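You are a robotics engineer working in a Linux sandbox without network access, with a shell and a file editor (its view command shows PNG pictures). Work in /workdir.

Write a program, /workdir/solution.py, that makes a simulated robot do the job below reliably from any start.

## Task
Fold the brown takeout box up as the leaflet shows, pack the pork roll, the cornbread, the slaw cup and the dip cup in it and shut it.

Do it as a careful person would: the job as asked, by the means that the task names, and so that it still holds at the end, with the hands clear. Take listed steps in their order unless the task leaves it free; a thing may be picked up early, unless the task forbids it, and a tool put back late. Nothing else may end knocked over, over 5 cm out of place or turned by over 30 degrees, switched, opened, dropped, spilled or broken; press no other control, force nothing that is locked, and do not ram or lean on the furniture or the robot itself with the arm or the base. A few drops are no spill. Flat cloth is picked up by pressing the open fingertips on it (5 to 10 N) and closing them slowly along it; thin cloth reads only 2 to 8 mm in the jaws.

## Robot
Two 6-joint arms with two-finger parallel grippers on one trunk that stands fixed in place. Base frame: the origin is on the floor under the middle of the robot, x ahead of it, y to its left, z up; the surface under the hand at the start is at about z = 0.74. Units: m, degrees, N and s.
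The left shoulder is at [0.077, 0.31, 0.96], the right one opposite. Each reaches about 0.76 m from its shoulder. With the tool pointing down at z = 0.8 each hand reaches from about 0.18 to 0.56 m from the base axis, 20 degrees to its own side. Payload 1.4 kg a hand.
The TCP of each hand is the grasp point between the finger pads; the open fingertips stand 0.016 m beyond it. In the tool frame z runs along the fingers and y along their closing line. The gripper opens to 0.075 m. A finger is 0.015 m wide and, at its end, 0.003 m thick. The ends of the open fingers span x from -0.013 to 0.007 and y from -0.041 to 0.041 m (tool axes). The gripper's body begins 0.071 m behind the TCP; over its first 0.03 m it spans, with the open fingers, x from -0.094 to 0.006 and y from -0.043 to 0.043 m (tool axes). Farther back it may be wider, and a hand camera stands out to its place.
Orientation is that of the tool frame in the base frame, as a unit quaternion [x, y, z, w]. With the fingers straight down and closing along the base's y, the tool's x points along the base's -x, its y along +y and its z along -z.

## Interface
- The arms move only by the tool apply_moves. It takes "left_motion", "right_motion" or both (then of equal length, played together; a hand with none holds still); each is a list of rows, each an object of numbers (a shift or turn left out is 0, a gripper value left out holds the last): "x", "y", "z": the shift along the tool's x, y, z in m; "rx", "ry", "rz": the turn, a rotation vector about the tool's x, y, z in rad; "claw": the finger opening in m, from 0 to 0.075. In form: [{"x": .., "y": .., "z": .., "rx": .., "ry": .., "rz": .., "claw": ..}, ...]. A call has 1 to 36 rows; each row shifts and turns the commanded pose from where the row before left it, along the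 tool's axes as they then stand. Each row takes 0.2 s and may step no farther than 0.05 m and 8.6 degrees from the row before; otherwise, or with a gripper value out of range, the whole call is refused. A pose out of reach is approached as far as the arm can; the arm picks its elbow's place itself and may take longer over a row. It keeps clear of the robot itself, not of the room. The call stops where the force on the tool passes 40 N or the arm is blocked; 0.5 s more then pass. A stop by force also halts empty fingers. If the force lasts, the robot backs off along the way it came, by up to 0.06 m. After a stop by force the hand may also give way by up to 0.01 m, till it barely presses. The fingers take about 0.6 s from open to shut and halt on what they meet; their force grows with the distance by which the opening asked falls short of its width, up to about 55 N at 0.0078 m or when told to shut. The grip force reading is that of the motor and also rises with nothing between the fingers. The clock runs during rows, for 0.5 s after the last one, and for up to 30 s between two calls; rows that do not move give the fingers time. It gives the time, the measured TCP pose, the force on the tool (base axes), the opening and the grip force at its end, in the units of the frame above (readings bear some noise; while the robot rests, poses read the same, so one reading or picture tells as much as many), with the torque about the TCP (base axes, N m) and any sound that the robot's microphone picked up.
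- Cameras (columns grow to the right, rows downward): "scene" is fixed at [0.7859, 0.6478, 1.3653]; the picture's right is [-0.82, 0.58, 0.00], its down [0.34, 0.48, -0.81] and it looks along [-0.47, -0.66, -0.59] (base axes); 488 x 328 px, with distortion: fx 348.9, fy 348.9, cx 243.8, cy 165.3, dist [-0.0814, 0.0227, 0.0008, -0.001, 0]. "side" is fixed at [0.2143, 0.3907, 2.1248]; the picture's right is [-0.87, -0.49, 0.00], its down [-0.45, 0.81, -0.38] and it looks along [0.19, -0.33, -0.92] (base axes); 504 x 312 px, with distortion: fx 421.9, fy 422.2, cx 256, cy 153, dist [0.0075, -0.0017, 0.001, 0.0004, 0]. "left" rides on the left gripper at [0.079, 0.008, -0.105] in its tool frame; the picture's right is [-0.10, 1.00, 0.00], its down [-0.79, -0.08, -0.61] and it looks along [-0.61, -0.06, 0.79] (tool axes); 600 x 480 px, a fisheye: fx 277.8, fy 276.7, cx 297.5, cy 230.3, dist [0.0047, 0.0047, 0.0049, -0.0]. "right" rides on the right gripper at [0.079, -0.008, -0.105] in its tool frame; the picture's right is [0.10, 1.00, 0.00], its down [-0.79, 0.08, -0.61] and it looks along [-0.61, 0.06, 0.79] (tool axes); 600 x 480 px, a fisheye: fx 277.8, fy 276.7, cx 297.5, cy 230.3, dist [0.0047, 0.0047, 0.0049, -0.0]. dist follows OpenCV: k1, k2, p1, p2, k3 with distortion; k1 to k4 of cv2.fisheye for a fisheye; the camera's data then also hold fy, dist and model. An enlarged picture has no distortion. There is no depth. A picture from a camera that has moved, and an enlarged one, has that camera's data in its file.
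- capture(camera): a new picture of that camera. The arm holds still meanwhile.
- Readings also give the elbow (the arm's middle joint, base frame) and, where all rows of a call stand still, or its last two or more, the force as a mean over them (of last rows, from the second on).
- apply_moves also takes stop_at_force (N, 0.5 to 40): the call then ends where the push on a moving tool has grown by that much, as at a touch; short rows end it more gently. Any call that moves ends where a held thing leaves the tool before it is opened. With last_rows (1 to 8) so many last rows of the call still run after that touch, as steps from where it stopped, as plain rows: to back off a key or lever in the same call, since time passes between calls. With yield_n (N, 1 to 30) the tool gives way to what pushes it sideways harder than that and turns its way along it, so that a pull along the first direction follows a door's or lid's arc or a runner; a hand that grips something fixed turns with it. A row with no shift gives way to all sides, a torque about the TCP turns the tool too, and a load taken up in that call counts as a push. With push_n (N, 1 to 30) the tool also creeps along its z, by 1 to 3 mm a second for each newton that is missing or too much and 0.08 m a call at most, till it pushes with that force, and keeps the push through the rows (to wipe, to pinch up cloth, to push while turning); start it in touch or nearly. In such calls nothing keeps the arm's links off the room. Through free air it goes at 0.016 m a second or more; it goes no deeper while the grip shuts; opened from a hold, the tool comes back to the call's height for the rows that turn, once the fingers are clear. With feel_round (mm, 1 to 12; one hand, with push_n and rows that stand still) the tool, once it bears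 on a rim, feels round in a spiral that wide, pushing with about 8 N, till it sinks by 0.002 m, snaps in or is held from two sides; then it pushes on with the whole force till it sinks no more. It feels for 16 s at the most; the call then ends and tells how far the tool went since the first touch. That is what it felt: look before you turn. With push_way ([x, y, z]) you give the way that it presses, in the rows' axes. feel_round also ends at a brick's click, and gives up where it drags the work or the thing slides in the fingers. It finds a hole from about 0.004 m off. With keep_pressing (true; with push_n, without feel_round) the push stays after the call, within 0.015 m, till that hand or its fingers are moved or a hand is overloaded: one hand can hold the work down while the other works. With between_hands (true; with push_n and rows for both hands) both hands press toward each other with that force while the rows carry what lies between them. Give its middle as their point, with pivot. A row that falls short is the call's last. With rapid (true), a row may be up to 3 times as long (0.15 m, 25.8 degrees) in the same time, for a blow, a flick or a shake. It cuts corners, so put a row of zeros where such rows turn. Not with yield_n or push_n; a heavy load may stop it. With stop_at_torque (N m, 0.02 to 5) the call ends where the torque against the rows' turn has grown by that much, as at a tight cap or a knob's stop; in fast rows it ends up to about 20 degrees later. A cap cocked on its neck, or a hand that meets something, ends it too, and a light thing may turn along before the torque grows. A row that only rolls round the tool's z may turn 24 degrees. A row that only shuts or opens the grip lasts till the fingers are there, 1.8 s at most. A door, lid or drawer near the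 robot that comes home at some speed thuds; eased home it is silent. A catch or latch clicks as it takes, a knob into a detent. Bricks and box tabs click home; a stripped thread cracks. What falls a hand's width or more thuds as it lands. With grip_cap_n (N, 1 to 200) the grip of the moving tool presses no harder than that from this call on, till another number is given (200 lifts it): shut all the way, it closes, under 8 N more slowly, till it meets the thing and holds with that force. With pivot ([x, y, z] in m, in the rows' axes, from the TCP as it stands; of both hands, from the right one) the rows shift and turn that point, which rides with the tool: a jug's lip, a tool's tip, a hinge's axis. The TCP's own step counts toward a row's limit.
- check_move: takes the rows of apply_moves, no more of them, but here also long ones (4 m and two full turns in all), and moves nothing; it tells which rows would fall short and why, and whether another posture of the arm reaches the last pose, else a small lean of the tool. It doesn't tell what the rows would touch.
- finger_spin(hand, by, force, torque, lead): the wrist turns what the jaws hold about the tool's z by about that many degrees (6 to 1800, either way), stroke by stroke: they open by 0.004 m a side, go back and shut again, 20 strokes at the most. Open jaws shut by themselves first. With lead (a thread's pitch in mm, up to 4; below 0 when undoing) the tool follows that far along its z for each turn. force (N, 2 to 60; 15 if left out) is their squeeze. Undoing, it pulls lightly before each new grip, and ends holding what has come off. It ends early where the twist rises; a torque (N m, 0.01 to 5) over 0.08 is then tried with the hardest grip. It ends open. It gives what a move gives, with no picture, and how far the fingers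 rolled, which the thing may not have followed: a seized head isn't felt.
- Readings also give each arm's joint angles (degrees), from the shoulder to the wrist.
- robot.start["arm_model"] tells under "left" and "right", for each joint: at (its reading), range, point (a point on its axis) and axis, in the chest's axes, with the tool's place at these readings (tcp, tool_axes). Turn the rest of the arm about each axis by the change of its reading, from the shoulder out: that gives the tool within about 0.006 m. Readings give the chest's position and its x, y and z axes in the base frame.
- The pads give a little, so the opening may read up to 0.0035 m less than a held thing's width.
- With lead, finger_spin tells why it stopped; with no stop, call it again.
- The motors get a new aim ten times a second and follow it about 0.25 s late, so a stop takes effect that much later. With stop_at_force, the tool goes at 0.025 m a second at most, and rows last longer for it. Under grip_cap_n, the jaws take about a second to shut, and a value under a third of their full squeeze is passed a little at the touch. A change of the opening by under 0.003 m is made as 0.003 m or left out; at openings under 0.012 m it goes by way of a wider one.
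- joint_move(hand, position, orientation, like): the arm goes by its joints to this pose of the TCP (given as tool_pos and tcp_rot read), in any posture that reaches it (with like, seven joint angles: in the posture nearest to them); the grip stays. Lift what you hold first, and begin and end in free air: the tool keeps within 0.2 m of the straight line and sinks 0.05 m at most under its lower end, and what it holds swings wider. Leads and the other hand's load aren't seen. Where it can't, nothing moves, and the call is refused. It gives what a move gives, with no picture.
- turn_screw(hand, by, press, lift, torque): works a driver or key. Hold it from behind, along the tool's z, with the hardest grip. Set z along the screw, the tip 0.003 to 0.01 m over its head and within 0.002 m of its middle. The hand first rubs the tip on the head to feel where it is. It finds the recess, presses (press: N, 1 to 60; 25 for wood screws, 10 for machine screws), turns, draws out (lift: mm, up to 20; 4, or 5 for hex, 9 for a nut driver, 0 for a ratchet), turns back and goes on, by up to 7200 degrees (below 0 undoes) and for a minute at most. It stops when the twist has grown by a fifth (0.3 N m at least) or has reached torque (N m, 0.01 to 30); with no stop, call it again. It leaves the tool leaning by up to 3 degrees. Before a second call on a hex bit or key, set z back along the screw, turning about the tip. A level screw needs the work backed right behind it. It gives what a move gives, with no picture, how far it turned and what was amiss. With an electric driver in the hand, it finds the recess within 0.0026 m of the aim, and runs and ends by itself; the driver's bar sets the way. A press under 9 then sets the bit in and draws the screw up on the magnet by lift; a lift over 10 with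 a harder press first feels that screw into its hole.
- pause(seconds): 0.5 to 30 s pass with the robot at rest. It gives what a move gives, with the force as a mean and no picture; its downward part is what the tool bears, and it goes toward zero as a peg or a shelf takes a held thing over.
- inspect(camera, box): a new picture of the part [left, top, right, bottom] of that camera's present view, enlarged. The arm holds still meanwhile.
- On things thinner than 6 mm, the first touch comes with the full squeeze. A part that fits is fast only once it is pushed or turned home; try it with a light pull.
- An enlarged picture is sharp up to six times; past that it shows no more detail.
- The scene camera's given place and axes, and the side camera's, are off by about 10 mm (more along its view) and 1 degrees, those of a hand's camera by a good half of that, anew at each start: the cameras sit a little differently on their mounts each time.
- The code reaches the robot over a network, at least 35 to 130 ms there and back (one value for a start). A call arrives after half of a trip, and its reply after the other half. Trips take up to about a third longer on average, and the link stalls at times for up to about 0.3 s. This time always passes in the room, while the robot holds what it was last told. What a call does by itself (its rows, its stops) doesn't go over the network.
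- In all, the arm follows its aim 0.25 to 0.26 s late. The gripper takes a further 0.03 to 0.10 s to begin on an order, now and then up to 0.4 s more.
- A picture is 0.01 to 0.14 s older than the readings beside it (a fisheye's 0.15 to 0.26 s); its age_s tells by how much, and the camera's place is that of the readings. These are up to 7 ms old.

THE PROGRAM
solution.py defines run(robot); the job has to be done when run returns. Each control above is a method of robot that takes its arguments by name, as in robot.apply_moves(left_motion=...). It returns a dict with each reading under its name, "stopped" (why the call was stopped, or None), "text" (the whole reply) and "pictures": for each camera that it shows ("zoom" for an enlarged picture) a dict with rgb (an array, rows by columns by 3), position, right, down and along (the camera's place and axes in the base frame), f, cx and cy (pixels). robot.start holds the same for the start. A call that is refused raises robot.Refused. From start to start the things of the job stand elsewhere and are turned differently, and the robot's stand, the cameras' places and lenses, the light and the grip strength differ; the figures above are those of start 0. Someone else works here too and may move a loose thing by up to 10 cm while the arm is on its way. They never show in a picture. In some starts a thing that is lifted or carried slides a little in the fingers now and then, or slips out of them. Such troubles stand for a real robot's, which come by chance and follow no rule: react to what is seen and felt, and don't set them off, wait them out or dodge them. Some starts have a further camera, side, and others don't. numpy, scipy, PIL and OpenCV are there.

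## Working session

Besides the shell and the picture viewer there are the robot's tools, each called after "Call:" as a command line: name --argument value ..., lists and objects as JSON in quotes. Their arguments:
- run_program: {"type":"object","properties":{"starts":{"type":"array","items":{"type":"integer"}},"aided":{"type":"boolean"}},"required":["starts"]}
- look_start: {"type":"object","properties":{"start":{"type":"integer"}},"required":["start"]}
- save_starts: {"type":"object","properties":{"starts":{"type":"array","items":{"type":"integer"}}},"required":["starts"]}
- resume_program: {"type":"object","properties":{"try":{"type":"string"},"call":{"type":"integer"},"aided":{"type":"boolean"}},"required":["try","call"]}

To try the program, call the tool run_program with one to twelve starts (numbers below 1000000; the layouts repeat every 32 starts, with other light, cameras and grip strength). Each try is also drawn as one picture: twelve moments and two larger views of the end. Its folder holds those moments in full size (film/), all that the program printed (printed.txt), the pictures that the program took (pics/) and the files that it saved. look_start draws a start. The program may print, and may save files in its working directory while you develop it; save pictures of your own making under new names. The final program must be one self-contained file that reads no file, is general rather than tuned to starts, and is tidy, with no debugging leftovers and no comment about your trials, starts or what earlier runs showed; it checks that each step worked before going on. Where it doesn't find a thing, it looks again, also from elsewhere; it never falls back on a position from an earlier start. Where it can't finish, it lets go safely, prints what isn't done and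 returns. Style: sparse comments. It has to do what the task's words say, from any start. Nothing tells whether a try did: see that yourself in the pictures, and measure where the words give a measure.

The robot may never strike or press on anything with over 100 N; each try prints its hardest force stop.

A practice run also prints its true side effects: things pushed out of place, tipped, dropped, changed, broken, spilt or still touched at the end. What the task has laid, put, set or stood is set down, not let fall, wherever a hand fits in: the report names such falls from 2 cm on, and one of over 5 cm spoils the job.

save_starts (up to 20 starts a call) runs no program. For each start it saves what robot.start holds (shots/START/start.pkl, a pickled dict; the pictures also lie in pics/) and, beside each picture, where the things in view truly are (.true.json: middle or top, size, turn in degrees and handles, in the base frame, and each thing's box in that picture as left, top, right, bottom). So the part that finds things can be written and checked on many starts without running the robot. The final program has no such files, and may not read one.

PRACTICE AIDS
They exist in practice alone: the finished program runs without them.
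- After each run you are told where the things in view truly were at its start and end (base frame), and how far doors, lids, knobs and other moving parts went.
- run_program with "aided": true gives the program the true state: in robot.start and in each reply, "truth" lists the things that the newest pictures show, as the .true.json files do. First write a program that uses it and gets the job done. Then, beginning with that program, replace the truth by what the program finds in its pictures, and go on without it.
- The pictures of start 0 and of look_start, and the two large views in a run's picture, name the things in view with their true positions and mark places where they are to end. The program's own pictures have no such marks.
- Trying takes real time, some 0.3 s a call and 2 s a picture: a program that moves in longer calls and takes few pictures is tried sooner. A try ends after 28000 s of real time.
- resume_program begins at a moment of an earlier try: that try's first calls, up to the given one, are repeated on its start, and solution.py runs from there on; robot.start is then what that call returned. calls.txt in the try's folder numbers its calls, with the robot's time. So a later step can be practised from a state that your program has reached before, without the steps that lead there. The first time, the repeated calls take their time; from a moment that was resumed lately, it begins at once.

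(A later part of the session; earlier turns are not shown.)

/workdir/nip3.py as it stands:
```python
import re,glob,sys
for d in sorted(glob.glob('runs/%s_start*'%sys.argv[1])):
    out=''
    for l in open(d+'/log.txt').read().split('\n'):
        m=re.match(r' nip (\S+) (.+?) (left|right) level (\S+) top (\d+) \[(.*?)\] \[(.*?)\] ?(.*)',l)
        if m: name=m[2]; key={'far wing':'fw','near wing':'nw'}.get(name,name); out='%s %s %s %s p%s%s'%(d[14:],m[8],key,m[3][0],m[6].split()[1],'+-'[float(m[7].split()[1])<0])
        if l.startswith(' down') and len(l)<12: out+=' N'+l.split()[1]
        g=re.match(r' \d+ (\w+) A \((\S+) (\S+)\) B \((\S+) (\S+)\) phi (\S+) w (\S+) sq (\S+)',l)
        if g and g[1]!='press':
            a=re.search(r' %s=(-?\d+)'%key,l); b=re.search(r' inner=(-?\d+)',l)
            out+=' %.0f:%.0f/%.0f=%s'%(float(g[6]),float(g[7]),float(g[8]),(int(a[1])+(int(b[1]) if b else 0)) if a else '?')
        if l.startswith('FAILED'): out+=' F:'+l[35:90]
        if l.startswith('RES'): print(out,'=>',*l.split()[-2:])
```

Call:
run_program --starts '[17,5,2,9,13,19,1,3]' --aided true

```text
start 17: the program ran to its end; ended at 205 s after 154 calls; force stops 2, the hardest at 40 N; side effects: none; picture: runs/092_start17/film.png
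truly, at the start (base frame, m): brown takeout box middle [0.412, -0.213, 0.741], turned 175.0 degrees; pork roll middle [0.495, 0.037, 0.759], turned -2.0 degrees; brown takeout box inside top [0.412, -0.215, 0.743], turned 175.0 degrees; cornbread middle [0.349, 0.072, 0.757], turned 54.0 degrees; slaw cup middle [0.577, 0.185, 0.76], turned -172.0 degrees; dip cup middle [0.459, 0.211, 0.756], turned 15.0 degrees; brown takeout box right side middle [0.285, -0.203, 0.741], turned to 0.0 degrees (shut 90.0, open 0.0); brown takeout box right front ear middle [0.294, -0.086, 0.741], turned to -0.0 degrees (shut 90.0, open 0.0); brown takeout box front wall middle [0.422, -0.095, 0.741], turned to -0.0 degrees (shut 90.0, open 0.0); brown takeout box wall top middle [0.424, -0.066, 0.741], turned to -0.0 degrees (shut 90.0, open 0.0); brown takeout box right back ear middle [0.275, -0.32, 0.741], turned to 0.0 degrees (shut 90.0, open 0.0); brown takeout box inner wall middle [0.426, -0.036, 0.741], turned to -0.0 degrees (shut 90.0, open 0.0); brown takeout box back wall middle [0.403, -0.331, 0.741], turned to -0.0 degrees (shut 90.0, open 0.0); brown takeout box left side middle [0.54, -0.223, 0.741], turned to 0.0 degrees (shut 90.0, open 0.0); brown takeout box left front ear middle [0.549, -0.106, 0.741], turned to -0.0 degrees (shut 90.0, open 0.0); brown takeout box right lid wing middle [0.276, -0.438, 0.741], turned to 0.0 degrees (shut 90.0, open 0.0)
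truly, at the end (base frame, m): brown takeout box middle [0.435, -0.219, 0.741], turned 175.0 degrees; pork roll middle [0.495, 0.037, 0.759], turned -2.0 degrees; brown takeout box inside top [0.435, -0.221, 0.743], turned 175.0 degrees; cornbread middle [0.349, 0.072, 0.757], turned 54.0 degrees; slaw cup middle [0.577, 0.185, 0.76], turned -172.0 degrees; dip cup middle [0.459, 0.211, 0.756], turned 15.0 degrees; brown takeout box right side middle [0.307, -0.208, 0.742], turned to 1.0 degrees (shut 90.0, open 0.0); brown takeout box right back ear middle [0.298, -0.326, 0.742], turned to 0.5 degrees (shut 90.0, open 0.0); brown takeout box right front ear middle [0.317, -0.091, 0.742], turned to 0.3 degrees (shut 90.0, open 0.0); brown takeout box back wall middle [0.425, -0.337, 0.741], turned to -0.0 degrees (shut 90.0, open 0.0); brown takeout box front wall middle [0.445, -0.101, 0.742], turned to 0.2 degrees (shut 90.0, open 0.0); brown takeout box inner wall middle [0.45, -0.042, 0.745], turned to -1.1 degrees (shut 90.0, open 0.0); brown takeout box wall top middle [0.447, -0.071, 0.742], turned to 5.9 degrees (shut 90.0, open 0.0); brown takeout box right lid wing middle [0.298, -0.443, 0.742], turned to 0.0 degrees (shut 90.0, open 0.0); brown takeout box left side middle [0.563, -0.23, 0.744], turned to 5.1 degrees (shut 90.0, open 0.0); brown takeout box lid middle [0.416, -0.45, 0.741], turned to 0.0 degrees (shut 90.0, open 0.0)
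truly, parts that move: brown takeout box right side turns from 90 (shut) to 0 (open) degrees: 0 at the start, 0 to 1 on the way, 1 at the end; brown takeout box right front ear turns from 90 (shut) to 0 (open) degrees: -0 at the start, -0 to 0.3 on the way, 0.3 at the end; brown takeout box front wall turns from 90 (shut) to 0 (open) degrees: -0 at the start, -0.2 to 0.3 on the way, 0.2 at the end; brown takeout box wall top turns from 90 (shut) to 0 (open) degrees: -0 at the start, -0 to 24.4 on the way, 5.9 at the end; brown takeout box right back ear turns from 90 (shut) to 0 (open) degrees: 0 at the start, 0 to 0.5 on the way, 0.5 at the end; brown takeout box inner wall turns from 90 (shut) to 0 (open) degrees: -0 at the start, -1.5 to 14.5 on the way, -1.1 at the end; brown takeout box back wall turns from 90 (shut) to 0 (open) degrees: -0 at the start, -0 to 0.1 on the way, -0 at the end; brown takeout box left side turns from 90 (shut) to 0 (open) degrees: 0 at the start, 0 to 16.2 on the way, 5.1 at the end

start 5: the program ran to its end; ended at 245 s after 183 calls; force stops 0; side effects: none; picture: runs/092_start5/film.png
truly, at the start (base frame, m): brown takeout box middle [0.412, -0.205, 0.741], turned 143.0 degrees; pork roll middle [0.384, 0.271, 0.759], turned 57.0 degrees; brown takeout box inside top [0.411, -0.207, 0.743], turned 143.0 degrees; cornbread middle [0.324, 0.106, 0.757], turned -144.0 degrees; slaw cup middle [0.645, 0.132, 0.76], turned 96.0 degrees; dip cup middle [0.46, 0.072, 0.756], turned 153.0 degrees; brown takeout box right side middle [0.31, -0.127, 0.741], turned to 0.0 degrees (shut 90.0, open 0.0); brown takeout box right front ear middle [0.382, -0.034, 0.741], turned to -0.0 degrees (shut 90.0,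 open 0.0); brown takeout box right back ear middle [0.239, -0.221, 0.741], turned to 0.0 degrees (shut 90.0, open 0.0); brown takeout box front wall middle [0.484, -0.111, 0.741], turned to -0.0 degrees (shut 90.0, open 0.0); brown takeout box back wall middle [0.34, -0.299, 0.741], turned to -0.0 degrees (shut 90.0, open 0.0); brown takeout box wall top middle [0.502, -0.088, 0.741], turned to -0.0 degrees (shut 90.0, open 0.0); brown takeout box inner wall middle [0.52, -0.064, 0.741], turned to -0.0 degrees (shut 90.0, open 0.0); brown takeout box right lid wing middle [0.176, -0.32, 0.741], turned to 0.0 degrees (shut 90.0, open 0.0); brown takeout box left side middle [0.514, -0.283, 0.741], turned to 0.0 degrees (shut 90.0, open 0.0); brown takeout box lid middle [0.271, -0.389, 0.741], turned to -0.0 degrees (shut 90.0, open 0.0)
truly, at the end (base frame, m): brown takeout box middle [0.349, -0.186, 0.742], turned 141.0 degrees; pork roll middle [0.384, 0.271, 0.759], turned 57.0 degrees; brown takeout box inside top [0.348, -0.187, 0.743], turned 141.0 degrees; cornbread middle [0.324, 0.106, 0.757], turned -144.0 degrees; slaw cup middle [0.645, 0.132, 0.76], turned 96.0 degrees; dip cup middle [0.46, 0.072, 0.756], turned 153.0 degrees; brown takeout box inner wall middle [0.461, -0.048, 0.746], turned to -1.4 degrees (shut 90.0, open 0.0); brown takeout box wall top middle [0.443, -0.071, 0.742], turned to 9.6 degrees (shut 90.0, open 0.0); brown takeout box front wall middle [0.424, -0.094, 0.742], turned to -0.3 degrees (shut 90.0, open 0.0); brown takeout box left front ear middle [0.521, -0.174, 0.752], turned to -0.0 degrees (shut 90.0, open 0.0); brown takeout box right front ear middle [0.325, -0.014, 0.746], turned to 0.1 degrees (shut 90.0, open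 0.0); brown takeout box left side middle [0.447, -0.265, 0.752], turned to 23.1 degrees (shut 90.0, open 0.0); brown takeout box right side middle [0.25, -0.105, 0.746], turned to 8.8 degrees (shut 90.0, open 0.0); brown takeout box back wall middle [0.274, -0.277, 0.741], turned to 0.1 degrees (shut 90.0, open 0.0); brown takeout box left back ear middle [0.372, -0.356, 0.752], turned to 0.1 degrees (shut 90.0, open 0.0); brown takeout box right back ear middle [0.176, -0.196, 0.746], turned to 0.2 degrees (shut 90.0, open 0.0)
truly, parts that move: brown takeout box right side turns from 90 (shut) to 0 (open) degrees: 0 at the start, 0 to 22.9 on the way, 8.8 at the end; brown takeout box right front ear turns from 90 (shut) to 0 (open) degrees: -0 at the start, -0 to 0.2 on the way, 0.1 at the end; brown takeout box right back ear turns from 90 (shut) to 0 (open) degrees: 0 at the start, 0 to 0.2 on the way, 0.2 at the end; brown takeout box front wall turns from 90 (shut) to 0 (open) degrees: -0 at the start, -0.3 to 0.4 on the way, -0.3 at the end; brown takeout box back wall turns from 90 (shut) to 0 (open) degrees: -0 at the start, -0.3 to 0.1 on the way, 0.1 at the end; brown takeout box wall top turns from 90 (shut) to 0 (open) degrees: -0 at the start, -0 to 29 on the way, 9.6 at the end; brown takeout box inner wall turns from 90 (shut) to 0 (open) degrees: -0 at the start, -1.4 to 14.3 on the way, -1.4 at the end; brown takeout box right lid wing turns from 90 (shut) to 0 (open) degrees: 0 at the start, 0 to 0 on the way, -0 at the end

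start 2: the program ran to its end; ended at 207 s after 144 calls; force stops 0; side effects: none; picture: runs/092_start2/film.png
truly, at the start (base frame, m): brown takeout box middle [0.401, -0.172, 0.741], turned 170.0 degrees; pork roll middle [0.318, 0.206, 0.759], turned -44.0 degrees; brown takeout box inside top [0.4, -0.173, 0.743], turned 170.0 degrees; cornbread middle [0.296, 0.055, 0.757], turned -118.0 degrees; slaw cup middle [0.565, 0.136, 0.76], turned 70.0 degrees; dip cup middle [0.423, 0.18, 0.756], turned 178.0 degrees; brown takeout box right side middle [0.274, -0.15, 0.741], turned to 0.0 degrees (shut 90.0, open 0.0); brown takeout box right front ear middle [0.294, -0.034, 0.741], turned to -0.0 degrees (shut 90.0, open 0.0); brown takeout box front wall middle [0.421, -0.055, 0.741], turned to -0.0 degrees (shut 90.0, open 0.0); brown takeout box right back ear middle [0.254, -0.266, 0.741], turned to 0.0 degrees (shut 90.0, open 0.0); brown takeout box wall top middle [0.426, -0.026, 0.741], turned to -0.0 degrees (shut 90.0, open 0.0); brown takeout box inner wall middle [0.431, 0.003, 0.741], turned to -0.0 degrees (shut 90.0, open 0.0); brown takeout box back wall middle [0.381, -0.288, 0.741], turned to -0.0 degrees (shut 90.0, open 0.0); brown takeout box left side middle [0.527, -0.193, 0.741], turned to 0.0 degrees (shut 90.0, open 0.0); brown takeout box left front ear middle [0.547, -0.077, 0.741], turned to -0.0 degrees (shut 90.0, open 0.0); brown takeout box right lid wing middle [0.245, -0.383, 0.741], turned to 0.0 degrees (shut 90.0, open 0.0)
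truly, at the end (base frame, m): brown takeout box middle [0.39, -0.188, 0.742], turned 171.0 degrees; pork roll middle [0.318, 0.206, 0.759], turned -44.0 degrees; brown takeout box inside top [0.39, -0.19, 0.743], turned 171.0 degrees; cornbread middle [0.296, 0.055, 0.757], turned -118.0 degrees; slaw cup middle [0.565, 0.136, 0.76], turned 70.0 degrees; dip cup middle [0.423, 0.18, 0.756], turned 178.0 degrees; brown takeout box inner wall middle [0.417, -0.014, 0.749], turned to -1.2 degrees (shut 90.0, open 0.0); brown takeout box wall top middle [0.413, -0.042, 0.742], turned to 14.2 degrees (shut 90.0, open 0.0); brown takeout box front wall middle [0.408, -0.071, 0.742], turned to -0.0 degrees (shut 90.0, open 0.0); brown takeout box left front ear middle [0.534, -0.091, 0.748], turned to 0.0 degrees (shut 90.0, open 0.0); brown takeout box right front ear middle [0.282, -0.053, 0.742], turned to 0.3 degrees (shut 90.0, open 0.0); brown takeout box left side middle [0.516, -0.208, 0.748], turned to 15.0 degrees (shut 90.0, open 0.0); brown takeout box right side middle [0.264, -0.169, 0.742], turned to 0.1 degrees (shut 90.0, open 0.0); brown takeout box back wall middle [0.372, -0.305, 0.741], turned to 0.0 degrees (shut 90.0, open 0.0); brown takeout box left back ear middle [0.498, -0.324, 0.748], turned to 0.0 degrees (shut 90.0, open 0.0); brown takeout box right back ear middle [0.246, -0.285, 0.742], turned to 0.2 degrees (shut 90.0, open 0.0)
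truly, parts that move: brown takeout box right side turns from 90 (shut) to 0 (open) degrees: 0 at the start, 0 to 0.1 on the way, 0.1 at the end; brown takeout box right front ear turns from 90 (shut) to 0 (open) degrees: -0 at the start, -0 to 0.3 on the way, 0.3 at the end; brown takeout box front wall turns from 90 (shut) to 0 (open) degrees: -0 at the start, -0.2 to 0.5 on the way, -0 at the end; brown takeout box right back ear turns from 90 (shut) to 0 (open) degrees: 0 at the start, 0 to 0.2 on the way, 0.2 at the end; brown takeout box wall top turns from 90 (shut) to 0 (open) degrees: -0 at the start, -0 to 38.4 on the way, 14.2 at the end; brown takeout box inner wall turns from 90 (shut) to 0 (open) degrees: -0 at the start, -1.2 to 14.9 on the way, -1.2 at the end; brown takeout box back wall turns from 90 (shut) to 0 (open) degrees: -0 at the start, -0 to 0.1 on the way, 0 at the end; brown takeout box left side turns from 90 (shut) to 0 (open) degrees: 0 at the start, 0 to 35.2 on the way, 15 at the end

start 9: the program ran to its end; ended at 246 s after 171 calls; force stops 0; side effects: none; picture: runs/092_start9/film.png
truly, at the start (base frame, m): brown takeout box middle [0.449, 0.086, 0.741], turned -177.0 degrees; pork roll middle [0.354, 0.489, 0.759], turned -103.0 degrees; brown takeout box inside top [0.449, 0.084, 0.743], turned -177.0 degrees; cornbread middle [0.329, 0.351, 0.757], turned -164.0 degrees; slaw cup middle [0.585, 0.473, 0.76], turned -68.0 degrees; dip cup middle [0.425, 0.362, 0.756], turned 15.0 degrees; brown takeout box right back ear middle [0.328, -0.038, 0.741], turned to 0.0 degrees (shut 90.0, open 0.0); brown takeout box right side middle [0.321, 0.079, 0.741], turned to 0.0 degrees (shut 90.0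, open 0.0); brown takeout box right lid wing middle [0.344, -0.155, 0.741], turned to 0.0 degrees (shut 90.0, open 0.0); brown takeout box back wall middle [0.455, -0.032, 0.741], turned to -0.0 degrees (shut 90.0, open 0.0); brown takeout box right front ear middle [0.315, 0.196, 0.741], turned to -0.0 degrees (shut 90.0, open 0.0); brown takeout box lid middle [0.462, -0.145, 0.741], turned to 0.0 degrees (shut 90.0, open 0.0); brown takeout box inner wall middle [0.44, 0.263, 0.741], turned to -0.0 degrees (shut 90.0, open 0.0); brown takeout box wall top middle [0.441, 0.234, 0.741], turned to -0.0 degrees (shut 90.0, open 0.0); brown takeout box front wall middle [0.443, 0.204, 0.741], turned to -0.0 degrees (shut 90.0, open 0.0); brown takeout box left back ear middle [0.583, -0.025, 0.741], turned to 0.0 degrees (shut 90.0, open 0.0)
truly, at the end (base frame, m): brown takeout box middle [0.459, 0.09, 0.742], turned -177.0 degrees; pork roll middle [0.354, 0.489, 0.759], turned -103.0 degrees; brown takeout box inside top [0.459, 0.088, 0.743], turned -177.0 degrees; cornbread middle [0.329, 0.351, 0.757], turned -164.0 degrees; slaw cup middle [0.585, 0.473, 0.76], turned -68.0 degrees; dip cup middle [0.425, 0.362, 0.756], turned 15.0 degrees; brown takeout box right lid wing middle [0.355, -0.15, 0.75], turned to 24.4 degrees (shut 90.0, open 0.0); brown takeout box right side middle [0.332, 0.083, 0.746], turned to 9.5 degrees (shut 90.0, open 0.0); brown takeout box right back ear middle [0.338, -0.034, 0.746], turned to 0.0 degrees (shut 90.0, open 0.0); brown takeout box right front ear middle [0.326, 0.201, 0.746], turned to 0.1 degrees (shut 90.0, open 0.0); brown takeout box lid middle [0.471, -0.141, 0.741], turned to 0.0 degrees (shut 90.0, open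 0.0); brown takeout box lid flap middle [0.476, -0.248, 0.75], turned to 22.7 degrees (shut 90.0, open 0.0); brown takeout box back wall middle [0.465, -0.028, 0.742], turned to -0.0 degrees (shut 90.0, open 0.0); brown takeout box front wall middle [0.453, 0.208, 0.742], turned to 0.0 degrees (shut 90.0, open 0.0); brown takeout box wall top middle [0.452, 0.238, 0.742], turned to 0.2 degrees (shut 90.0, open 0.0); brown takeout box inner wall middle [0.45, 0.266, 0.747], turned to 12.5 degrees (shut 90.0, open 0.0)
truly, parts that move: brown takeout box right back ear turns from 90 (shut) to 0 (open) degrees: 0 at the start, 0 to 0 on the way, 0 at the end; brown takeout box right side turns from 90 (shut) to 0 (open) degrees: 0 at the start, 0 to 34.5 on the way, 9.5 at the end; brown takeout box right lid wing turns from 90 (shut) to 0 (open) degrees: 0 at the start, 0 to 53.3 on the way, 24.4 at the end; brown takeout box back wall turns from 90 (shut) to 0 (open) degrees: -0 at the start, -0.3 to 0.1 on the way, -0 at the end; brown takeout box right front ear turns from 90 (shut) to 0 (open) degrees: -0 at the start, -0 to 0.1 on the way, 0.1 at the end; brown takeout box lid turns from 90 (shut) to 0 (open) degrees: 0 at the start, -0.1 to 0.2 on the way, 0 at the end; brown takeout box inner wall turns from 90 (shut) to 0 (open) degrees: -0 at the start, -0.4 to 36.4 on the way, 12.5 at the end; brown takeout box wall top turns from 90 (shut) to 0 (open) degrees: -0 at the start, -0 to 14.5 on the way, 0.2 at the end

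start 13: the program ran to its end; ended at 254 s after 183 calls; force stops 0; side effects: none; picture: runs/092_start13/film.png
truly, at the start (base frame, m): brown takeout box middle [0.377, -0.191, 0.741], turned 163.0 degrees; pork roll middle [0.382, 0.208, 0.759], turned -75.0 degrees; brown takeout box inside top [0.376, -0.193, 0.743], turned 163.0 degrees; cornbread middle [0.304, 0.086, 0.757], turned -40.0 degrees; slaw cup middle [0.593, 0.108, 0.76], turned -60.0 degrees; dip cup middle [0.645, 0.248, 0.756], turned 37.0 degrees; brown takeout box right side middle [0.254, -0.153, 0.741], turned to 0.0 degrees (shut 90.0, open 0.0); brown takeout box right front ear middle [0.289, -0.041, 0.741], turned to -0.0 degrees (shut 90.0, open 0.0); brown takeout box front wall middle [0.412, -0.078, 0.741], turned to -0.0 degrees (shut 90.0, open 0.0); brown takeout box wall top middle [0.421, -0.05, 0.741], turned to -0.0 degrees (shut 90.0, open 0.0); brown takeout box inner wall middle [0.429, -0.022, 0.741], turned to -0.0 degrees (shut 90.0, open 0.0); brown takeout box right back ear middle [0.22, -0.266, 0.741], turned to 0.0 degrees (shut 90.0, open 0.0); brown takeout box back wall middle [0.342, -0.304, 0.741], turned to -0.0 degrees (shut 90.0, open 0.0); brown takeout box left side middle [0.499, -0.229, 0.741], turned to 0.0 degrees (shut 90.0, open 0.0); brown takeout box left front ear middle [0.534, -0.117, 0.741], turned to -0.0 degrees (shut 90.0, open 0.0); brown takeout box left back ear middle [0.464, -0.342, 0.741], turned to 0.0 degrees (shut 90.0, open 0.0)
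truly, at the end (base frame, m): brown takeout box middle [0.354, -0.193, 0.742], turned 163.0 degrees; pork roll middle [0.382, 0.208, 0.759], turned -75.0 degrees; brown takeout box inside top [0.354, -0.195, 0.743], turned 163.0 degrees; cornbread middle [0.304, 0.086, 0.757], turned -40.0 degrees; slaw cup middle [0.593, 0.108, 0.76], turned -60.0 degrees; dip cup middle [0.645, 0.248, 0.756], turned 37.0 degrees; brown takeout box inner wall middle [0.405, -0.023, 0.748], turned to -1.1 degrees (shut 90.0, open 0.0); brown takeout box wall top middle [0.397, -0.051, 0.742], turned to 11.9 degrees (shut 90.0, open 0.0); brown takeout box front wall middle [0.388, -0.08, 0.742], turned to -0.1 degrees (shut 90.0, open 0.0); brown takeout box right front ear middle [0.265, -0.044, 0.742], turned to 0.3 degrees (shut 90.0, open 0.0); brown takeout box lid middle [0.288, -0.415, 0.741], turned to -0.0 degrees (shut 90.0, open 0.0); brown takeout box left front ear middle [0.508, -0.116, 0.753], turned to -0.0 degrees (shut 90.0, open 0.0); brown takeout box right lid wing middle [0.174, -0.384, 0.741], turned to -0.0 degrees (shut 90.0, open 0.0); brown takeout box back wall middle [0.32, -0.306, 0.741], turned to 0.0 degrees (shut 90.0, open 0.0); brown takeout box lid flap middle [0.257, -0.518, 0.746], turned to 12.9 degrees (shut 90.0, open 0.0); brown takeout box left lid wing middle [0.399, -0.452, 0.745], turned to 10.0 degrees (shut 90.0, open 0.0)
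truly, parts that move: brown takeout box right side turns from 90 (shut) to 0 (open) degrees: 0 at the start, 0 to 0.3 on the way, 0.3 at the end; brown takeout box right front ear turns from 90 (shut) to 0 (open) degrees: -0 at the start, -0 to 0.3 on the way, 0.3 at the end; brown takeout box front wall turns from 90 (shut) to 0 (open) degrees: -0 at the start, -0.1 to 0.5 on the way, -0.1 at the end; brown takeout box wall top turns from 90 (shut) to 0 (open) degrees: -0 at the start, -0 to 33.8 on the way, 11.9 at the end; brown takeout box inner wall turns from 90 (shut) to 0 (open) degrees: -0 at the start, -1.3 to 14.4 on the way, -1.1 at the end; brown takeout box right back ear turns from 90 (shut) to 0 (open) degrees: 0 at the start, 0 to 0 on the way, 0 at the end; brown takeout box back wall turns from 90 (shut) to 0 (open) degrees: -0 at the start, -0.4 to 0.2 on the way, 0 at the end; brown takeout box left side turns from 90 (shut) to 0 (open) degrees: 0 at the start, 0 to 56.7 on the way, 26.7 at the end

start 19: the program ran to its end; ended at 246 s after 174 calls; force stops 0; side effects: none; picture: runs/092_start19/film.png
truly, at the start (base frame, m): brown takeout box middle [0.455, -0.292, 0.741], turned -157.0 degrees; pork roll middle [0.374, 0.008, 0.759], turned 7.0 degrees; brown takeout box inside top [0.456, -0.294, 0.743], turned -157.0 degrees; cornbread middle [0.566, 0.09, 0.757], turned -13.0 degrees; slaw cup middle [0.511, 0.172, 0.76], turned -91.0 degrees; dip cup middle [0.4, 0.174, 0.756], turned -7.0 degrees; brown takeout box inner wall middle [0.386, -0.129, 0.741], turned to -0.0 degrees (shut 90.0, open 0.0); brown takeout box right front ear middle [0.291, -0.234, 0.741], turned to -0.0 degrees (shut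 90.0, open 0.0); brown takeout box wall top middle [0.397, -0.156, 0.741], turned to -0.0 degrees (shut 90.0, open 0.0); brown takeout box front wall middle [0.409, -0.183, 0.741], turned to -0.0 degrees (shut 90.0, open 0.0); brown takeout box right side middle [0.337, -0.342, 0.741], turned to 0.0 degrees (shut 90.0, open 0.0); brown takeout box left front ear middle [0.527, -0.134, 0.741], turned to -0.0 degrees (shut 90.0, open 0.0); brown takeout box left side middle [0.573, -0.242, 0.741], turned to 0.0 degrees (shut 90.0, open 0.0); brown takeout box right back ear middle [0.383, -0.45, 0.741], turned to 0.0 degrees (shut 90.0, open 0.0); brown takeout box back wall middle [0.501, -0.401, 0.741], turned to -0.0 degrees (shut 90.0, open 0.0); brown takeout box left back ear middle [0.619, -0.351, 0.741], turned to 0.0 degrees (shut 90.0, open 0.0)
truly, at the end (base frame, m): brown takeout box middle [0.425, -0.322, 0.742], turned -155.0 degrees; pork roll middle [0.374, 0.008, 0.759], turned 7.0 degrees; brown takeout box inside top [0.426, -0.324, 0.743], turned -155.0 degrees; cornbread middle [0.566, 0.09, 0.757], turned -13.0 degrees; slaw cup middle [0.511, 0.172, 0.76], turned -91.0 degrees; dip cup middle [0.4, 0.174, 0.756], turned -7.0 degrees; brown takeout box right lid wing middle [0.417, -0.585, 0.747], turned to 15.5 degrees (shut 90.0, open 0.0); brown takeout box right back ear middle [0.358, -0.483, 0.744], turned to 0.1 degrees (shut 90.0, open 0.0); brown takeout box lid middle [0.522, -0.533, 0.741], turned to 0.1 degrees (shut 90.0, open 0.0); brown takeout box back wall middle [0.474, -0.43, 0.742], turned to -0.1 degrees (shut 90.0, open 0.0); brown takeout box lid flap middle [0.567, -0.631, 0.742], turned to 0.3 degrees (shut 90.0,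 open 0.0); brown takeout box right side middle [0.309, -0.376, 0.744], turned to 5.1 degrees (shut 90.0, open 0.0); brown takeout box left lid wing middle [0.63, -0.487, 0.742], turned to 0.1 degrees (shut 90.0, open 0.0); brown takeout box left back ear middle [0.59, -0.376, 0.749], turned to 0.1 degrees (shut 90.0, open 0.0); brown takeout box left side middle [0.541, -0.269, 0.749], turned to 15.2 degrees (shut 90.0, open 0.0); brown takeout box right front ear middle [0.26, -0.269, 0.744], turned to 0.1 degrees (shut 90.0, open 0.0)
truly, parts that move: brown takeout box inner wall turns from 90 (shut) to 0 (open) degrees: -0 at the start, -0.2 to 27.8 on the way, 8.7 at the end; brown takeout box right front ear turns from 90 (shut) to 0 (open) degrees: -0 at the start, -0 to 0.1 on the way, 0.1 at the end; brown takeout box wall top turns from 90 (shut) to 0 (open) degrees: -0 at the start, -0 to 19.7 on the way, 4.9 at the end; brown takeout box front wall turns from 90 (shut) to 0 (open) degrees: -0 at the start, -0.2 to 0.2 on the way, 0.1 at the end; brown takeout box right side turns from 90 (shut) to 0 (open) degrees: 0 at the start, 0 to 23 on the way, 5.1 at the end; brown takeout box left front ear turns from 90 (shut) to 0 (open) degrees: -0 at the start, -0 to 0.3 on the way, 0.3 at the end; brown takeout box left side turns from 90 (shut) to 0 (open) degrees: 0 at the start, 0 to 37.7 on the way, 15.2 at the end; brown takeout box right back ear turns from 90 (shut) to 0 (open) degrees: 0 at the start, 0 to 0.2 on the way, 0.1 at the end

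start 1: the program ran to its end; ended at 164 s after 126 calls; force stops 0; side effects: none; picture: runs/092_start1/film.png
truly, at the start (base frame, m): brown takeout box middle [0.262, -0.167, 0.741], turned 126.0 degrees; pork roll middle [0.524, 0.201, 0.759], turned -135.0 degrees; brown takeout box inside top [0.26, -0.168, 0.743], turned 126.0 degrees; cornbread middle [0.621, 0.167, 0.757], turned 176.0 degrees; slaw cup middle [0.65, 0.019, 0.76], turned 56.0 degrees; dip cup middle [0.468, 0.079, 0.756], turned 50.0 degrees; brown takeout box right side middle [0.186, -0.064, 0.741], turned to 0.0 degrees (shut 90.0, open 0.0); brown takeout box right front ear middle [0.281, 0.005, 0.741], turned to -0.0 degrees (shut 90.0, open 0.0); brown takeout box front wall middle [0.357, -0.097, 0.741], turned to -0.0 degrees (shut 90.0, open 0.0); brown takeout box wall top middle [0.381, -0.08, 0.741], turned to -0.0 degrees (shut 90.0, open 0.0); brown takeout box inner wall middle [0.405, -0.062, 0.741], turned to -0.0 degrees (shut 90.0, open 0.0); brown takeout box back wall middle [0.166, -0.237, 0.741], turned to -0.0 degrees (shut 90.0, open 0.0); brown takeout box left side middle [0.337, -0.271, 0.741], turned to 0.0 degrees (shut 90.0, open 0.0); brown takeout box left front ear middle [0.432, -0.201, 0.741], turned to -0.0 degrees (shut 90.0, open 0.0); brown takeout box left back ear middle [0.243, -0.34, 0.741], turned to 0.0 degrees (shut 90.0, open 0.0); brown takeout box lid middle [0.075, -0.304, 0.741], turned to 0.0 degrees (shut 90.0, open 0.0)
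truly, at the end (base frame, m): brown takeout box middle [0.249, -0.174, 0.742], turned 126.0 degrees; pork roll middle [0.524, 0.201, 0.759], turned -135.0 degrees; brown takeout box inside top [0.248, -0.175, 0.743], turned 126.0 degrees; cornbread middle [0.621, 0.167, 0.757], turned 176.0 degrees; slaw cup middle [0.65, 0.019, 0.76], turned 56.0 degrees; dip cup middle [0.468, 0.079, 0.756], turned 50.0 degrees; brown takeout box inner wall middle [0.392, -0.07, 0.749], turned to 16.2 degrees (shut 90.0, open 0.0); brown takeout box wall top middle [0.369, -0.087, 0.742], turned to 0.4 degrees (shut 90.0, open 0.0); brown takeout box front wall middle [0.345, -0.104, 0.742], turned to -0.4 degrees (shut 90.0, open 0.0); brown takeout box right front ear middle [0.268, -0.001, 0.742], turned to 0.1 degrees (shut 90.0, open 0.0); brown takeout box left back ear middle [0.23, -0.346, 0.748], turned to 0.0 degrees (shut 90.0, open 0.0); brown takeout box left front ear middle [0.419, -0.207, 0.748], turned to -0.0 degrees (shut 90.0, open 0.0); brown takeout box back wall middle [0.154, -0.244, 0.741], turned to 0.1 degrees (shut 90.0, open 0.0); brown takeout box left lid wing middle [0.13, -0.408, 0.742], turned to 0.0 degrees (shut 90.0, open 0.0); brown takeout box lid middle [0.063, -0.311, 0.741], turned to 0.0 degrees (shut 90.0, open 0.0); brown takeout box left side middle [0.325, -0.277, 0.748], turned to 14.0 degrees (shut 90.0, open 0.0)
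truly, parts that move: brown takeout box right side turns from 90 (shut) to 0 (open) degrees: 0 at the start, 0 to 0 on the way, 0 at the end; brown takeout box right front ear turns from 90 (shut) to 0 (open) degrees: -0 at the start, -0 to 0.1 on the way, 0.1 at the end; brown takeout box front wall turns from 90 (shut) to 0 (open) degrees: -0 at the start, -0.5 to 0.1 on the way, -0.4 at the end; brown takeout box wall top turns from 90 (shut) to 0 (open) degrees: -0 at the start, -0 to 15.3 on the way, 0.4 at the end; brown takeout box inner wall turns from 90 (shut) to 0 (open) degrees: -0 at the start, -0.1 to 41.3 on the way, 16.2 at the end; brown takeout box back wall turns from 90 (shut) to 0 (open) degrees: -0 at the start, -0 to 0.1 on the way, 0.1 at the end; brown takeout box left side turns from 90 (shut) to 0 (open) degrees: 0 at the start, 0 to 35 on the way, 14 at the end; brown takeout box left front ear turns from 90 (shut) to 0 (open) degrees: -0 at the start, -0 to -0 on the way, -0 at the end

start 3: the program ran to its end; ended at 194 s after 134 calls; force stops 0; side effects: none; picture: runs/092_start3/film.png
truly, at the start (base frame, m): brown takeout box middle [0.316, -0.149, 0.741], turned 138.0 degrees; pork roll middle [0.512, 0.174, 0.759], turned -158.0 degrees; brown takeout box inside top [0.315, -0.15, 0.743], turned 138.0 degrees; cornbread middle [0.569, 0.091, 0.757], turned -64.0 degrees; slaw cup middle [0.705, 0.152, 0.76], turned -165.0 degrees; dip cup middle [0.59, -0.09, 0.756], turned -138.0 degrees; brown takeout box front wall middle [0.395, -0.061, 0.741], turned to -0.0 degrees (shut 90.0, open 0.0); brown takeout box right side middle [0.221, -0.063, 0.741], turned to 0.0 degrees (shut 90.0, open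 0.0); brown takeout box wall top middle [0.415, -0.039, 0.741], turned to -0.0 degrees (shut 90.0, open 0.0); brown takeout box right front ear middle [0.3, 0.025, 0.741], turned to -0.0 degrees (shut 90.0, open 0.0); brown takeout box inner wall middle [0.435, -0.017, 0.741], turned to -0.0 degrees (shut 90.0, open 0.0); brown takeout box back wall middle [0.236, -0.236, 0.741], turned to -0.0 degrees (shut 90.0, open 0.0); brown takeout box left side middle [0.411, -0.234, 0.741], turned to 0.0 degrees (shut 90.0, open 0.0); brown takeout box left front ear middle [0.49, -0.147, 0.741], turned to -0.0 degrees (shut 90.0, open 0.0); brown takeout box right back ear middle [0.142, -0.15, 0.741], turned to 0.0 degrees (shut 90.0, open 0.0); brown takeout box left back ear middle [0.332, -0.322, 0.741], turned to 0.0 degrees (shut 90.0, open 0.0)
truly, at the end (base frame, m): brown takeout box middle [0.304, -0.146, 0.742], turned 137.0 degrees; pork roll middle [0.512, 0.174, 0.759], turned -158.0 degrees; brown takeout box inside top [0.303, -0.147, 0.743], turned 137.0 degrees; cornbread middle [0.569, 0.091, 0.757], turned -64.0 degrees; slaw cup middle [0.705, 0.152, 0.76], turned -165.0 degrees; dip cup middle [0.59, -0.09, 0.756], turned -138.0 degrees; brown takeout box inner wall middle [0.423, -0.016, 0.752], turned to 5.5 degrees (shut 90.0, open 0.0); brown takeout box wall top middle [0.404, -0.036, 0.742], turned to 13.7 degrees (shut 90.0, open 0.0); brown takeout box front wall middle [0.384, -0.058, 0.742], turned to -0.0 degrees (shut 90.0, open 0.0); brown takeout box right front ear middle [0.289, 0.028, 0.742], turned to 0.1 degrees (shut 90.0, open 0.0); brown takeout box left back ear middle [0.318, -0.318, 0.75], turned to 0.0 degrees (shut 90.0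, open 0.0); brown takeout box left front ear middle [0.477, -0.144, 0.75], turned to -0.0 degrees (shut 90.0, open 0.0); brown takeout box left lid wing middle [0.232, -0.398, 0.742], turned to 0.0 degrees (shut 90.0, open 0.0); brown takeout box back wall middle [0.224, -0.233, 0.741], turned to 0.0 degrees (shut 90.0, open 0.0); brown takeout box lid middle [0.148, -0.316, 0.741], turned to 0.0 degrees (shut 90.0, open 0.0); brown takeout box right side middle [0.209, -0.059, 0.742], turned to 0.0 degrees (shut 90.0, open 0.0)
truly, parts that move: brown takeout box front wall turns from 90 (shut) to 0 (open) degrees: -0 at the start, -0.2 to 0.5 on the way, -0 at the end; brown takeout box right side turns from 90 (shut) to 0 (open) degrees: 0 at the start, 0 to 0 on the way, 0 at the end; brown takeout box wall top turns from 90 (shut) to 0 (open) degrees: -0 at the start, -0 to 37.4 on the way, 13.7 at the end; brown takeout box right front ear turns from 90 (shut) to 0 (open) degrees: -0 at the start, -0 to 0.1 on the way, 0.1 at the end; brown takeout box inner wall turns from 90 (shut) to 0 (open) degrees: -0 at the start, -0 to 20.8 on the way, 5.5 at the end; brown takeout box back wall turns from 90 (shut) to 0 (open) degrees: -0 at the start, -0 to 0.1 on the way, 0 at the end; brown takeout box left side turns from 90 (shut) to 0 (open) degrees: 0 at the start, 0 to 40.7 on the way, 18.7 at the end; brown takeout box left front ear turns from 90 (shut) to 0 (open) degrees: -0 at the start, -0 to -0 on the way, -0 at the end
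```

```bash
cd /workdir && python3 nip3.py 092 | cut -c1-200; grep -h -A4 " nip " runs/092_start17/log.txt | head -24 | cut -c1-200; grep -h "!!" runs/092_start17/log.txt | cut -c1-250
```

```text
1 I far r p0.- -2:65/7=0 N25 -2:64/15=0 5:63/14=10 10:63/11=16 16:62/8=23 22:59/8=29 28:56/10=35 34:48/0=14 => 0 14
1 H top l p-0.1+ -2:63/12=0 N21 -2:62/10=0 5:62/9=9 10:62/7=16 16:61/5=22 22:59/10=28 28:56/8=34 33:56/5=41 40:55/2=48 => 0 2
1 I top l p-0.1+ -2:63/5=12 N22 -2:63/13=13 5:62/10=21 11:61/11=29 16:60/7=36 22:57/10=42 28:56/4=49 34:55/0=47 40:53/6=53 => 2 0
13 I far r p-0.1- -1:65/8=1 N22 -3:62/13=0 5:62/13=9 10:62/10=16 16:59/12=23 22:58/8=30 28:55/6=34 33:50/0=13 38:46/0=13 => 0 13
13 H top r p0.+ -2:62/6=1 N20 -2:60/11=1 5:59/9=10 10:59/8=16 16:59/6=23 21:58/3=29 26:53/0=2 => 0 3
13 I fw r p0.+ -2:58/10=0 N21 -3:58/9=0 4:58/16=10 9:57/14=17 15:56/10=24 20:43/0=10 => 0 10
13 H flap r p0.- -2:58/8=1 N25 -2:58/14=0 5:57/12=10 10:57/10=17 16:56/6=25 22:52/6=30 27:37/0=13 => 0 13
13 I far r p-0.1- 0:58/3=14 N23 -1:55/15=14 5:55/13=20 10:55/11=27 16:54/8=33 22:51/7=38 27:51/5=44 33:50/3=50 38:48/10=54 => 13 27
13 H top l p-0.4+ -2:65/8=3 N19 -2:65/8=3 6:62/12=12 11:62/10=19 17:62/7=26 23:61/4=32 28:57/4=36 35:57/2=42 40:57/5=48 => 3 12
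17 I far r p0.+ -2:65/6=1 N17 -2:62/12=1 6:62/10=10 10:61/7=16 15:49/0=4 => 0 4
17 H top l p-0.6+ -1:65/7=1 N15 -2:58/6=0 6:56/11=8 10:56/9=14 16:55/8=20 20:55/7=24 25:55/4=29 29:55/3=33 34:54/2=38 => 0 6
17 I near r p-0.1- -2:63/12=1 N25 F:topped in row 3 (right hand): the force on the tool pas => 0 1
17 H far r p0.+ -2:62/9=5 N17 -2:62/8=5 4:62/7=12 9:62/6=15 14:46/0=5 => 4 5
17 I near r p-0.1- -2:61/9=0 N25 -3:57/11=0 F:topped in row 2 (right hand): the force on the tool pas => 1 1
19 I far r p0.+ -2:65/5=1 N15 -3:56/10=0 4:50/14=6 => 0 0
19 H nw r p0.4- -1:60/7=1 N18 -2:60/6=0 6:58/12=10 11:58/10=17 16:40/0=4 => 0 4
19 I top r p0.+ -2:62/8=1 N25 -3:62/14=1 4:62/13=8 9:61/11=14 15:61/8=21 20:60/7=28 26:58/11=34 32:57/7=41 38:54/8=47 => 0 5
19 H near r p0.- -2:64/5=0 N25 -2:64/13=0 5:63/11=9 11:63/8=16 16:62/5=23 21:49/0=5 => 0 5
19 I far r p0.+ -2:64/6=0 N15 -3:58/8=0 4:55/15=7 9:55/13=13 15:54/11=19 20:54/8=25 26:53/6=32 32:53/4=38 37:45/0=15 => 0 15
19 H nw r p0.4- -1:60/8=5 N17 -2:60/8=4 5:59/5=14 11:56/10=20 17:56/6=27 23:54/6=33 28:52/4=39 34:42/0=16 => 4 16
2 I far r p0.- -2:64/4=1 N19 -3:62/14=0 5:62/12=9 10:61/10=17 16:61/7=23 21:52/0=9 => 0 9
2 H top r p0.+ -2:64/3=0 N21 -3:61/12=0 4:60/9=9 10:60/8=16 16:60/7=23 21:59/4=29 27:56/5=34 33:56/4=40 39:55/3=46 => 0 9
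2 I far r p0.- -1:61/4=10 N19 -2:58/13=10 4:57/11=17 10:57/9=24 16:56/7=31 22:52/8=35 F:topped in row 2 (right hand): the arm was blocked (hand => 9 15
2 H top r p0.+ -1:63/6=8 N21 -2:62/10=8 4:62/8=15 10:62/7=22 15:61/6=28 21:59/9=35 27:56/6=40 33:55/4=46 38:55/2=52 => 9 14
3 H far r p-0.1- -2:61/3=0 N25 -3:60/11=0 4:60/9=8 10:60/8=15 16:57/13=22 21:57/10=28 27:56/8=35 32:56/3=41 40:45/0=19 => 0 19
3 I top l p-0.1+ -2:65/4=0 N21 -3:64/12=0 5:64/11=10 10:64/9=16 16:61/10=23 22:61/8=30 28:60/5=36 34:57/8=42 40:56/5=48 => 0 9
3 H top l p-0.1+ -1:62/7=14 N21 -1:60/11=13 5:59/10=21 11:59/8=27 16:58/5=34 22:56/10=40 28:55/6=46 34:55/5=52 40:54/3=58 => 9 14
5 I far r p-0.1- -2:63/6=0 N21 -3:58/10=0 3:57/14=7 8:56/13=13 13:56/12=18 19:56/9=25 25:55/6=32 30:50/0=13 => 0 13
5 H top r p0.+ -2:62/6=1 N15 -3:62/6=0 2:62/5=7 8:59/9=13 14:59/7=20 20:58/5=26 25:58/4=32 31:55/0=4 37:51/0=4 => 0 5
5 I fw r p-0.4- -2:62/8=0 N25 -4:56/10=0 1:54/10=5 6:54/9=11 10:54/16=17 14:53/13=22 19:53/10=28 24:52/7=34 29:49/6=38 => 0 13
5 H near r p0.+ -2:64/4=0 N25 -2:64/15=0 5:64/13=9 10:63/11=16 16:63/6=23 21:48/0=9 => 0 9
5 I far r p-0.1- -0:60/4=13 N25 -2:56/14=13 2:54/14=17 8:54/13=23 13:54/10=29 18:53/8=36 24:50/7=40 30:50/5=46 36:48/6=51 => 13 23
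5 H top r p0.+ -2:62/6=5 N15 -3:58/10=4 3:57/9=11 8:57/7=17 14:57/6=23 20:57/5=28 25:57/5=34 31:56/2=40 37:53/6=43 => 5 10
9 H nw r p-0.4- -1:59/8=1 N25 -2:59/8=0 5:59/15=10 10:58/12=16 14:58/9=23 19:57/6=29 24:54/10=34 28:41/0=13 => 0 13
9 I top l p-0.1+ -2:65/5=0 N25 -2:64/14=1 4:64/12=8 10:63/11=16 16:63/8=23 22:60/11=29 28:60/7=36 34:57/8=43 40:56/5=50 => 0 0
9 H near l p0.1- -2:61/5=0 N25 -2:60/10=0 5:60/9=9 8:60/7=13 12:59/6=17 16:57/11=22 20:57/9=26 24:57/8=30 27:56/6=34 => 0 9
9 I flap r p0.- -2:60/9=0 N25 -2:59/15=0 5:59/13=11 10:58/10=18 16:57/14=26 22:56/9=34 28:53/9=40 34:50/8=46 40:46/8=50 => 0 23
9 H nw r p-0.3- 1:55/6=14 N25 -0:54/8=12 6:53/14=20 10:53/11=26 15:52/8=32 20:52/5=38 25:49/9=44 30:48/6=50 35:45/9=53 => 13 24
 nip 0.41 far right level 1.0 top 40 [0. 0. -1.] [0. 1. 0.] I
 glance right 57 0.92 60 [-4.5 1.1 0.1]
 72 press A (-15.6 0.4) B (61.4 -2.5) phi -2.1 w 75.0 sq 0.1 <412 -213 175> far=0
 73 close A (-12.9 0.5) B (54.0 -1.7) phi -1.8 w 65.0 sq 6.0 <415 -213 175> far=1
 down 17
--
 nip 0.27 top left level 0.0 top 34 [0. -0.6 -0.8] [0. 0.8 -0.6] H
 glance left 72 0.83 78 [0.4 0.1 1.4]
 90 press A (-11.7 0.0) B (65.1 -2.6) phi -2.0 w 74.8 sq 0.0 <411 -214 175> front=0 top=-0 inner=-0
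 91 close A (-6.4 -2.0) B (60.6 -3.4) phi -1.3 w 65.0 sq 7.0 <411 -210 175> front=-0 top=1 inner=-0
 down 15
--
 nip 0.63 near right level 1.0 top 34 [0. -0.1 -1. ] [0. -1. 0.1] I
 glance right 48 0.98 45 [1.5 -0.4 0.1]
 111 press A (-14.6 0.1) B (61.9 -2.5) phi -1.9 w 74.5 sq 0.1 <411 -215 176> near=0
 112 close A (-9.8 0.2) B (55.5 -1.7) phi -1.7 w 63.3 sq 12.3 <409 -214 176> near=1
 down 25
--
 nip 0.42 far right level 0.0 top 40 [0. 0. -1.] [0. 1. 0.] H
 !! 119 joint_move 
 glance right 56 0.93 58 [-4.2 1.2 -0.2]
 127 press A (-15.7 0.2) B (61.0 -2.9) phi -2.3 w 74.8 sq 0.2 <412 -214 176> far=4
 128 close A (-11.6 0.1) B (52.7 -1.9) phi -1.8 w 62.4 sq 8.7 <414 -214 176> far=5
--
 !! 113 apply_moves stopped in row 3 (right hand): the force on the tool passed its limit at 40 N (the readings are from after the stop); the commanded pose is now the measured one
 !! 119 joint_move 
 !! 149 apply_moves stopped in row 2 (right hand): the force on the tool passed its limit at 40 N (the readings are from after the stop); the commanded pose is now the measured one
```

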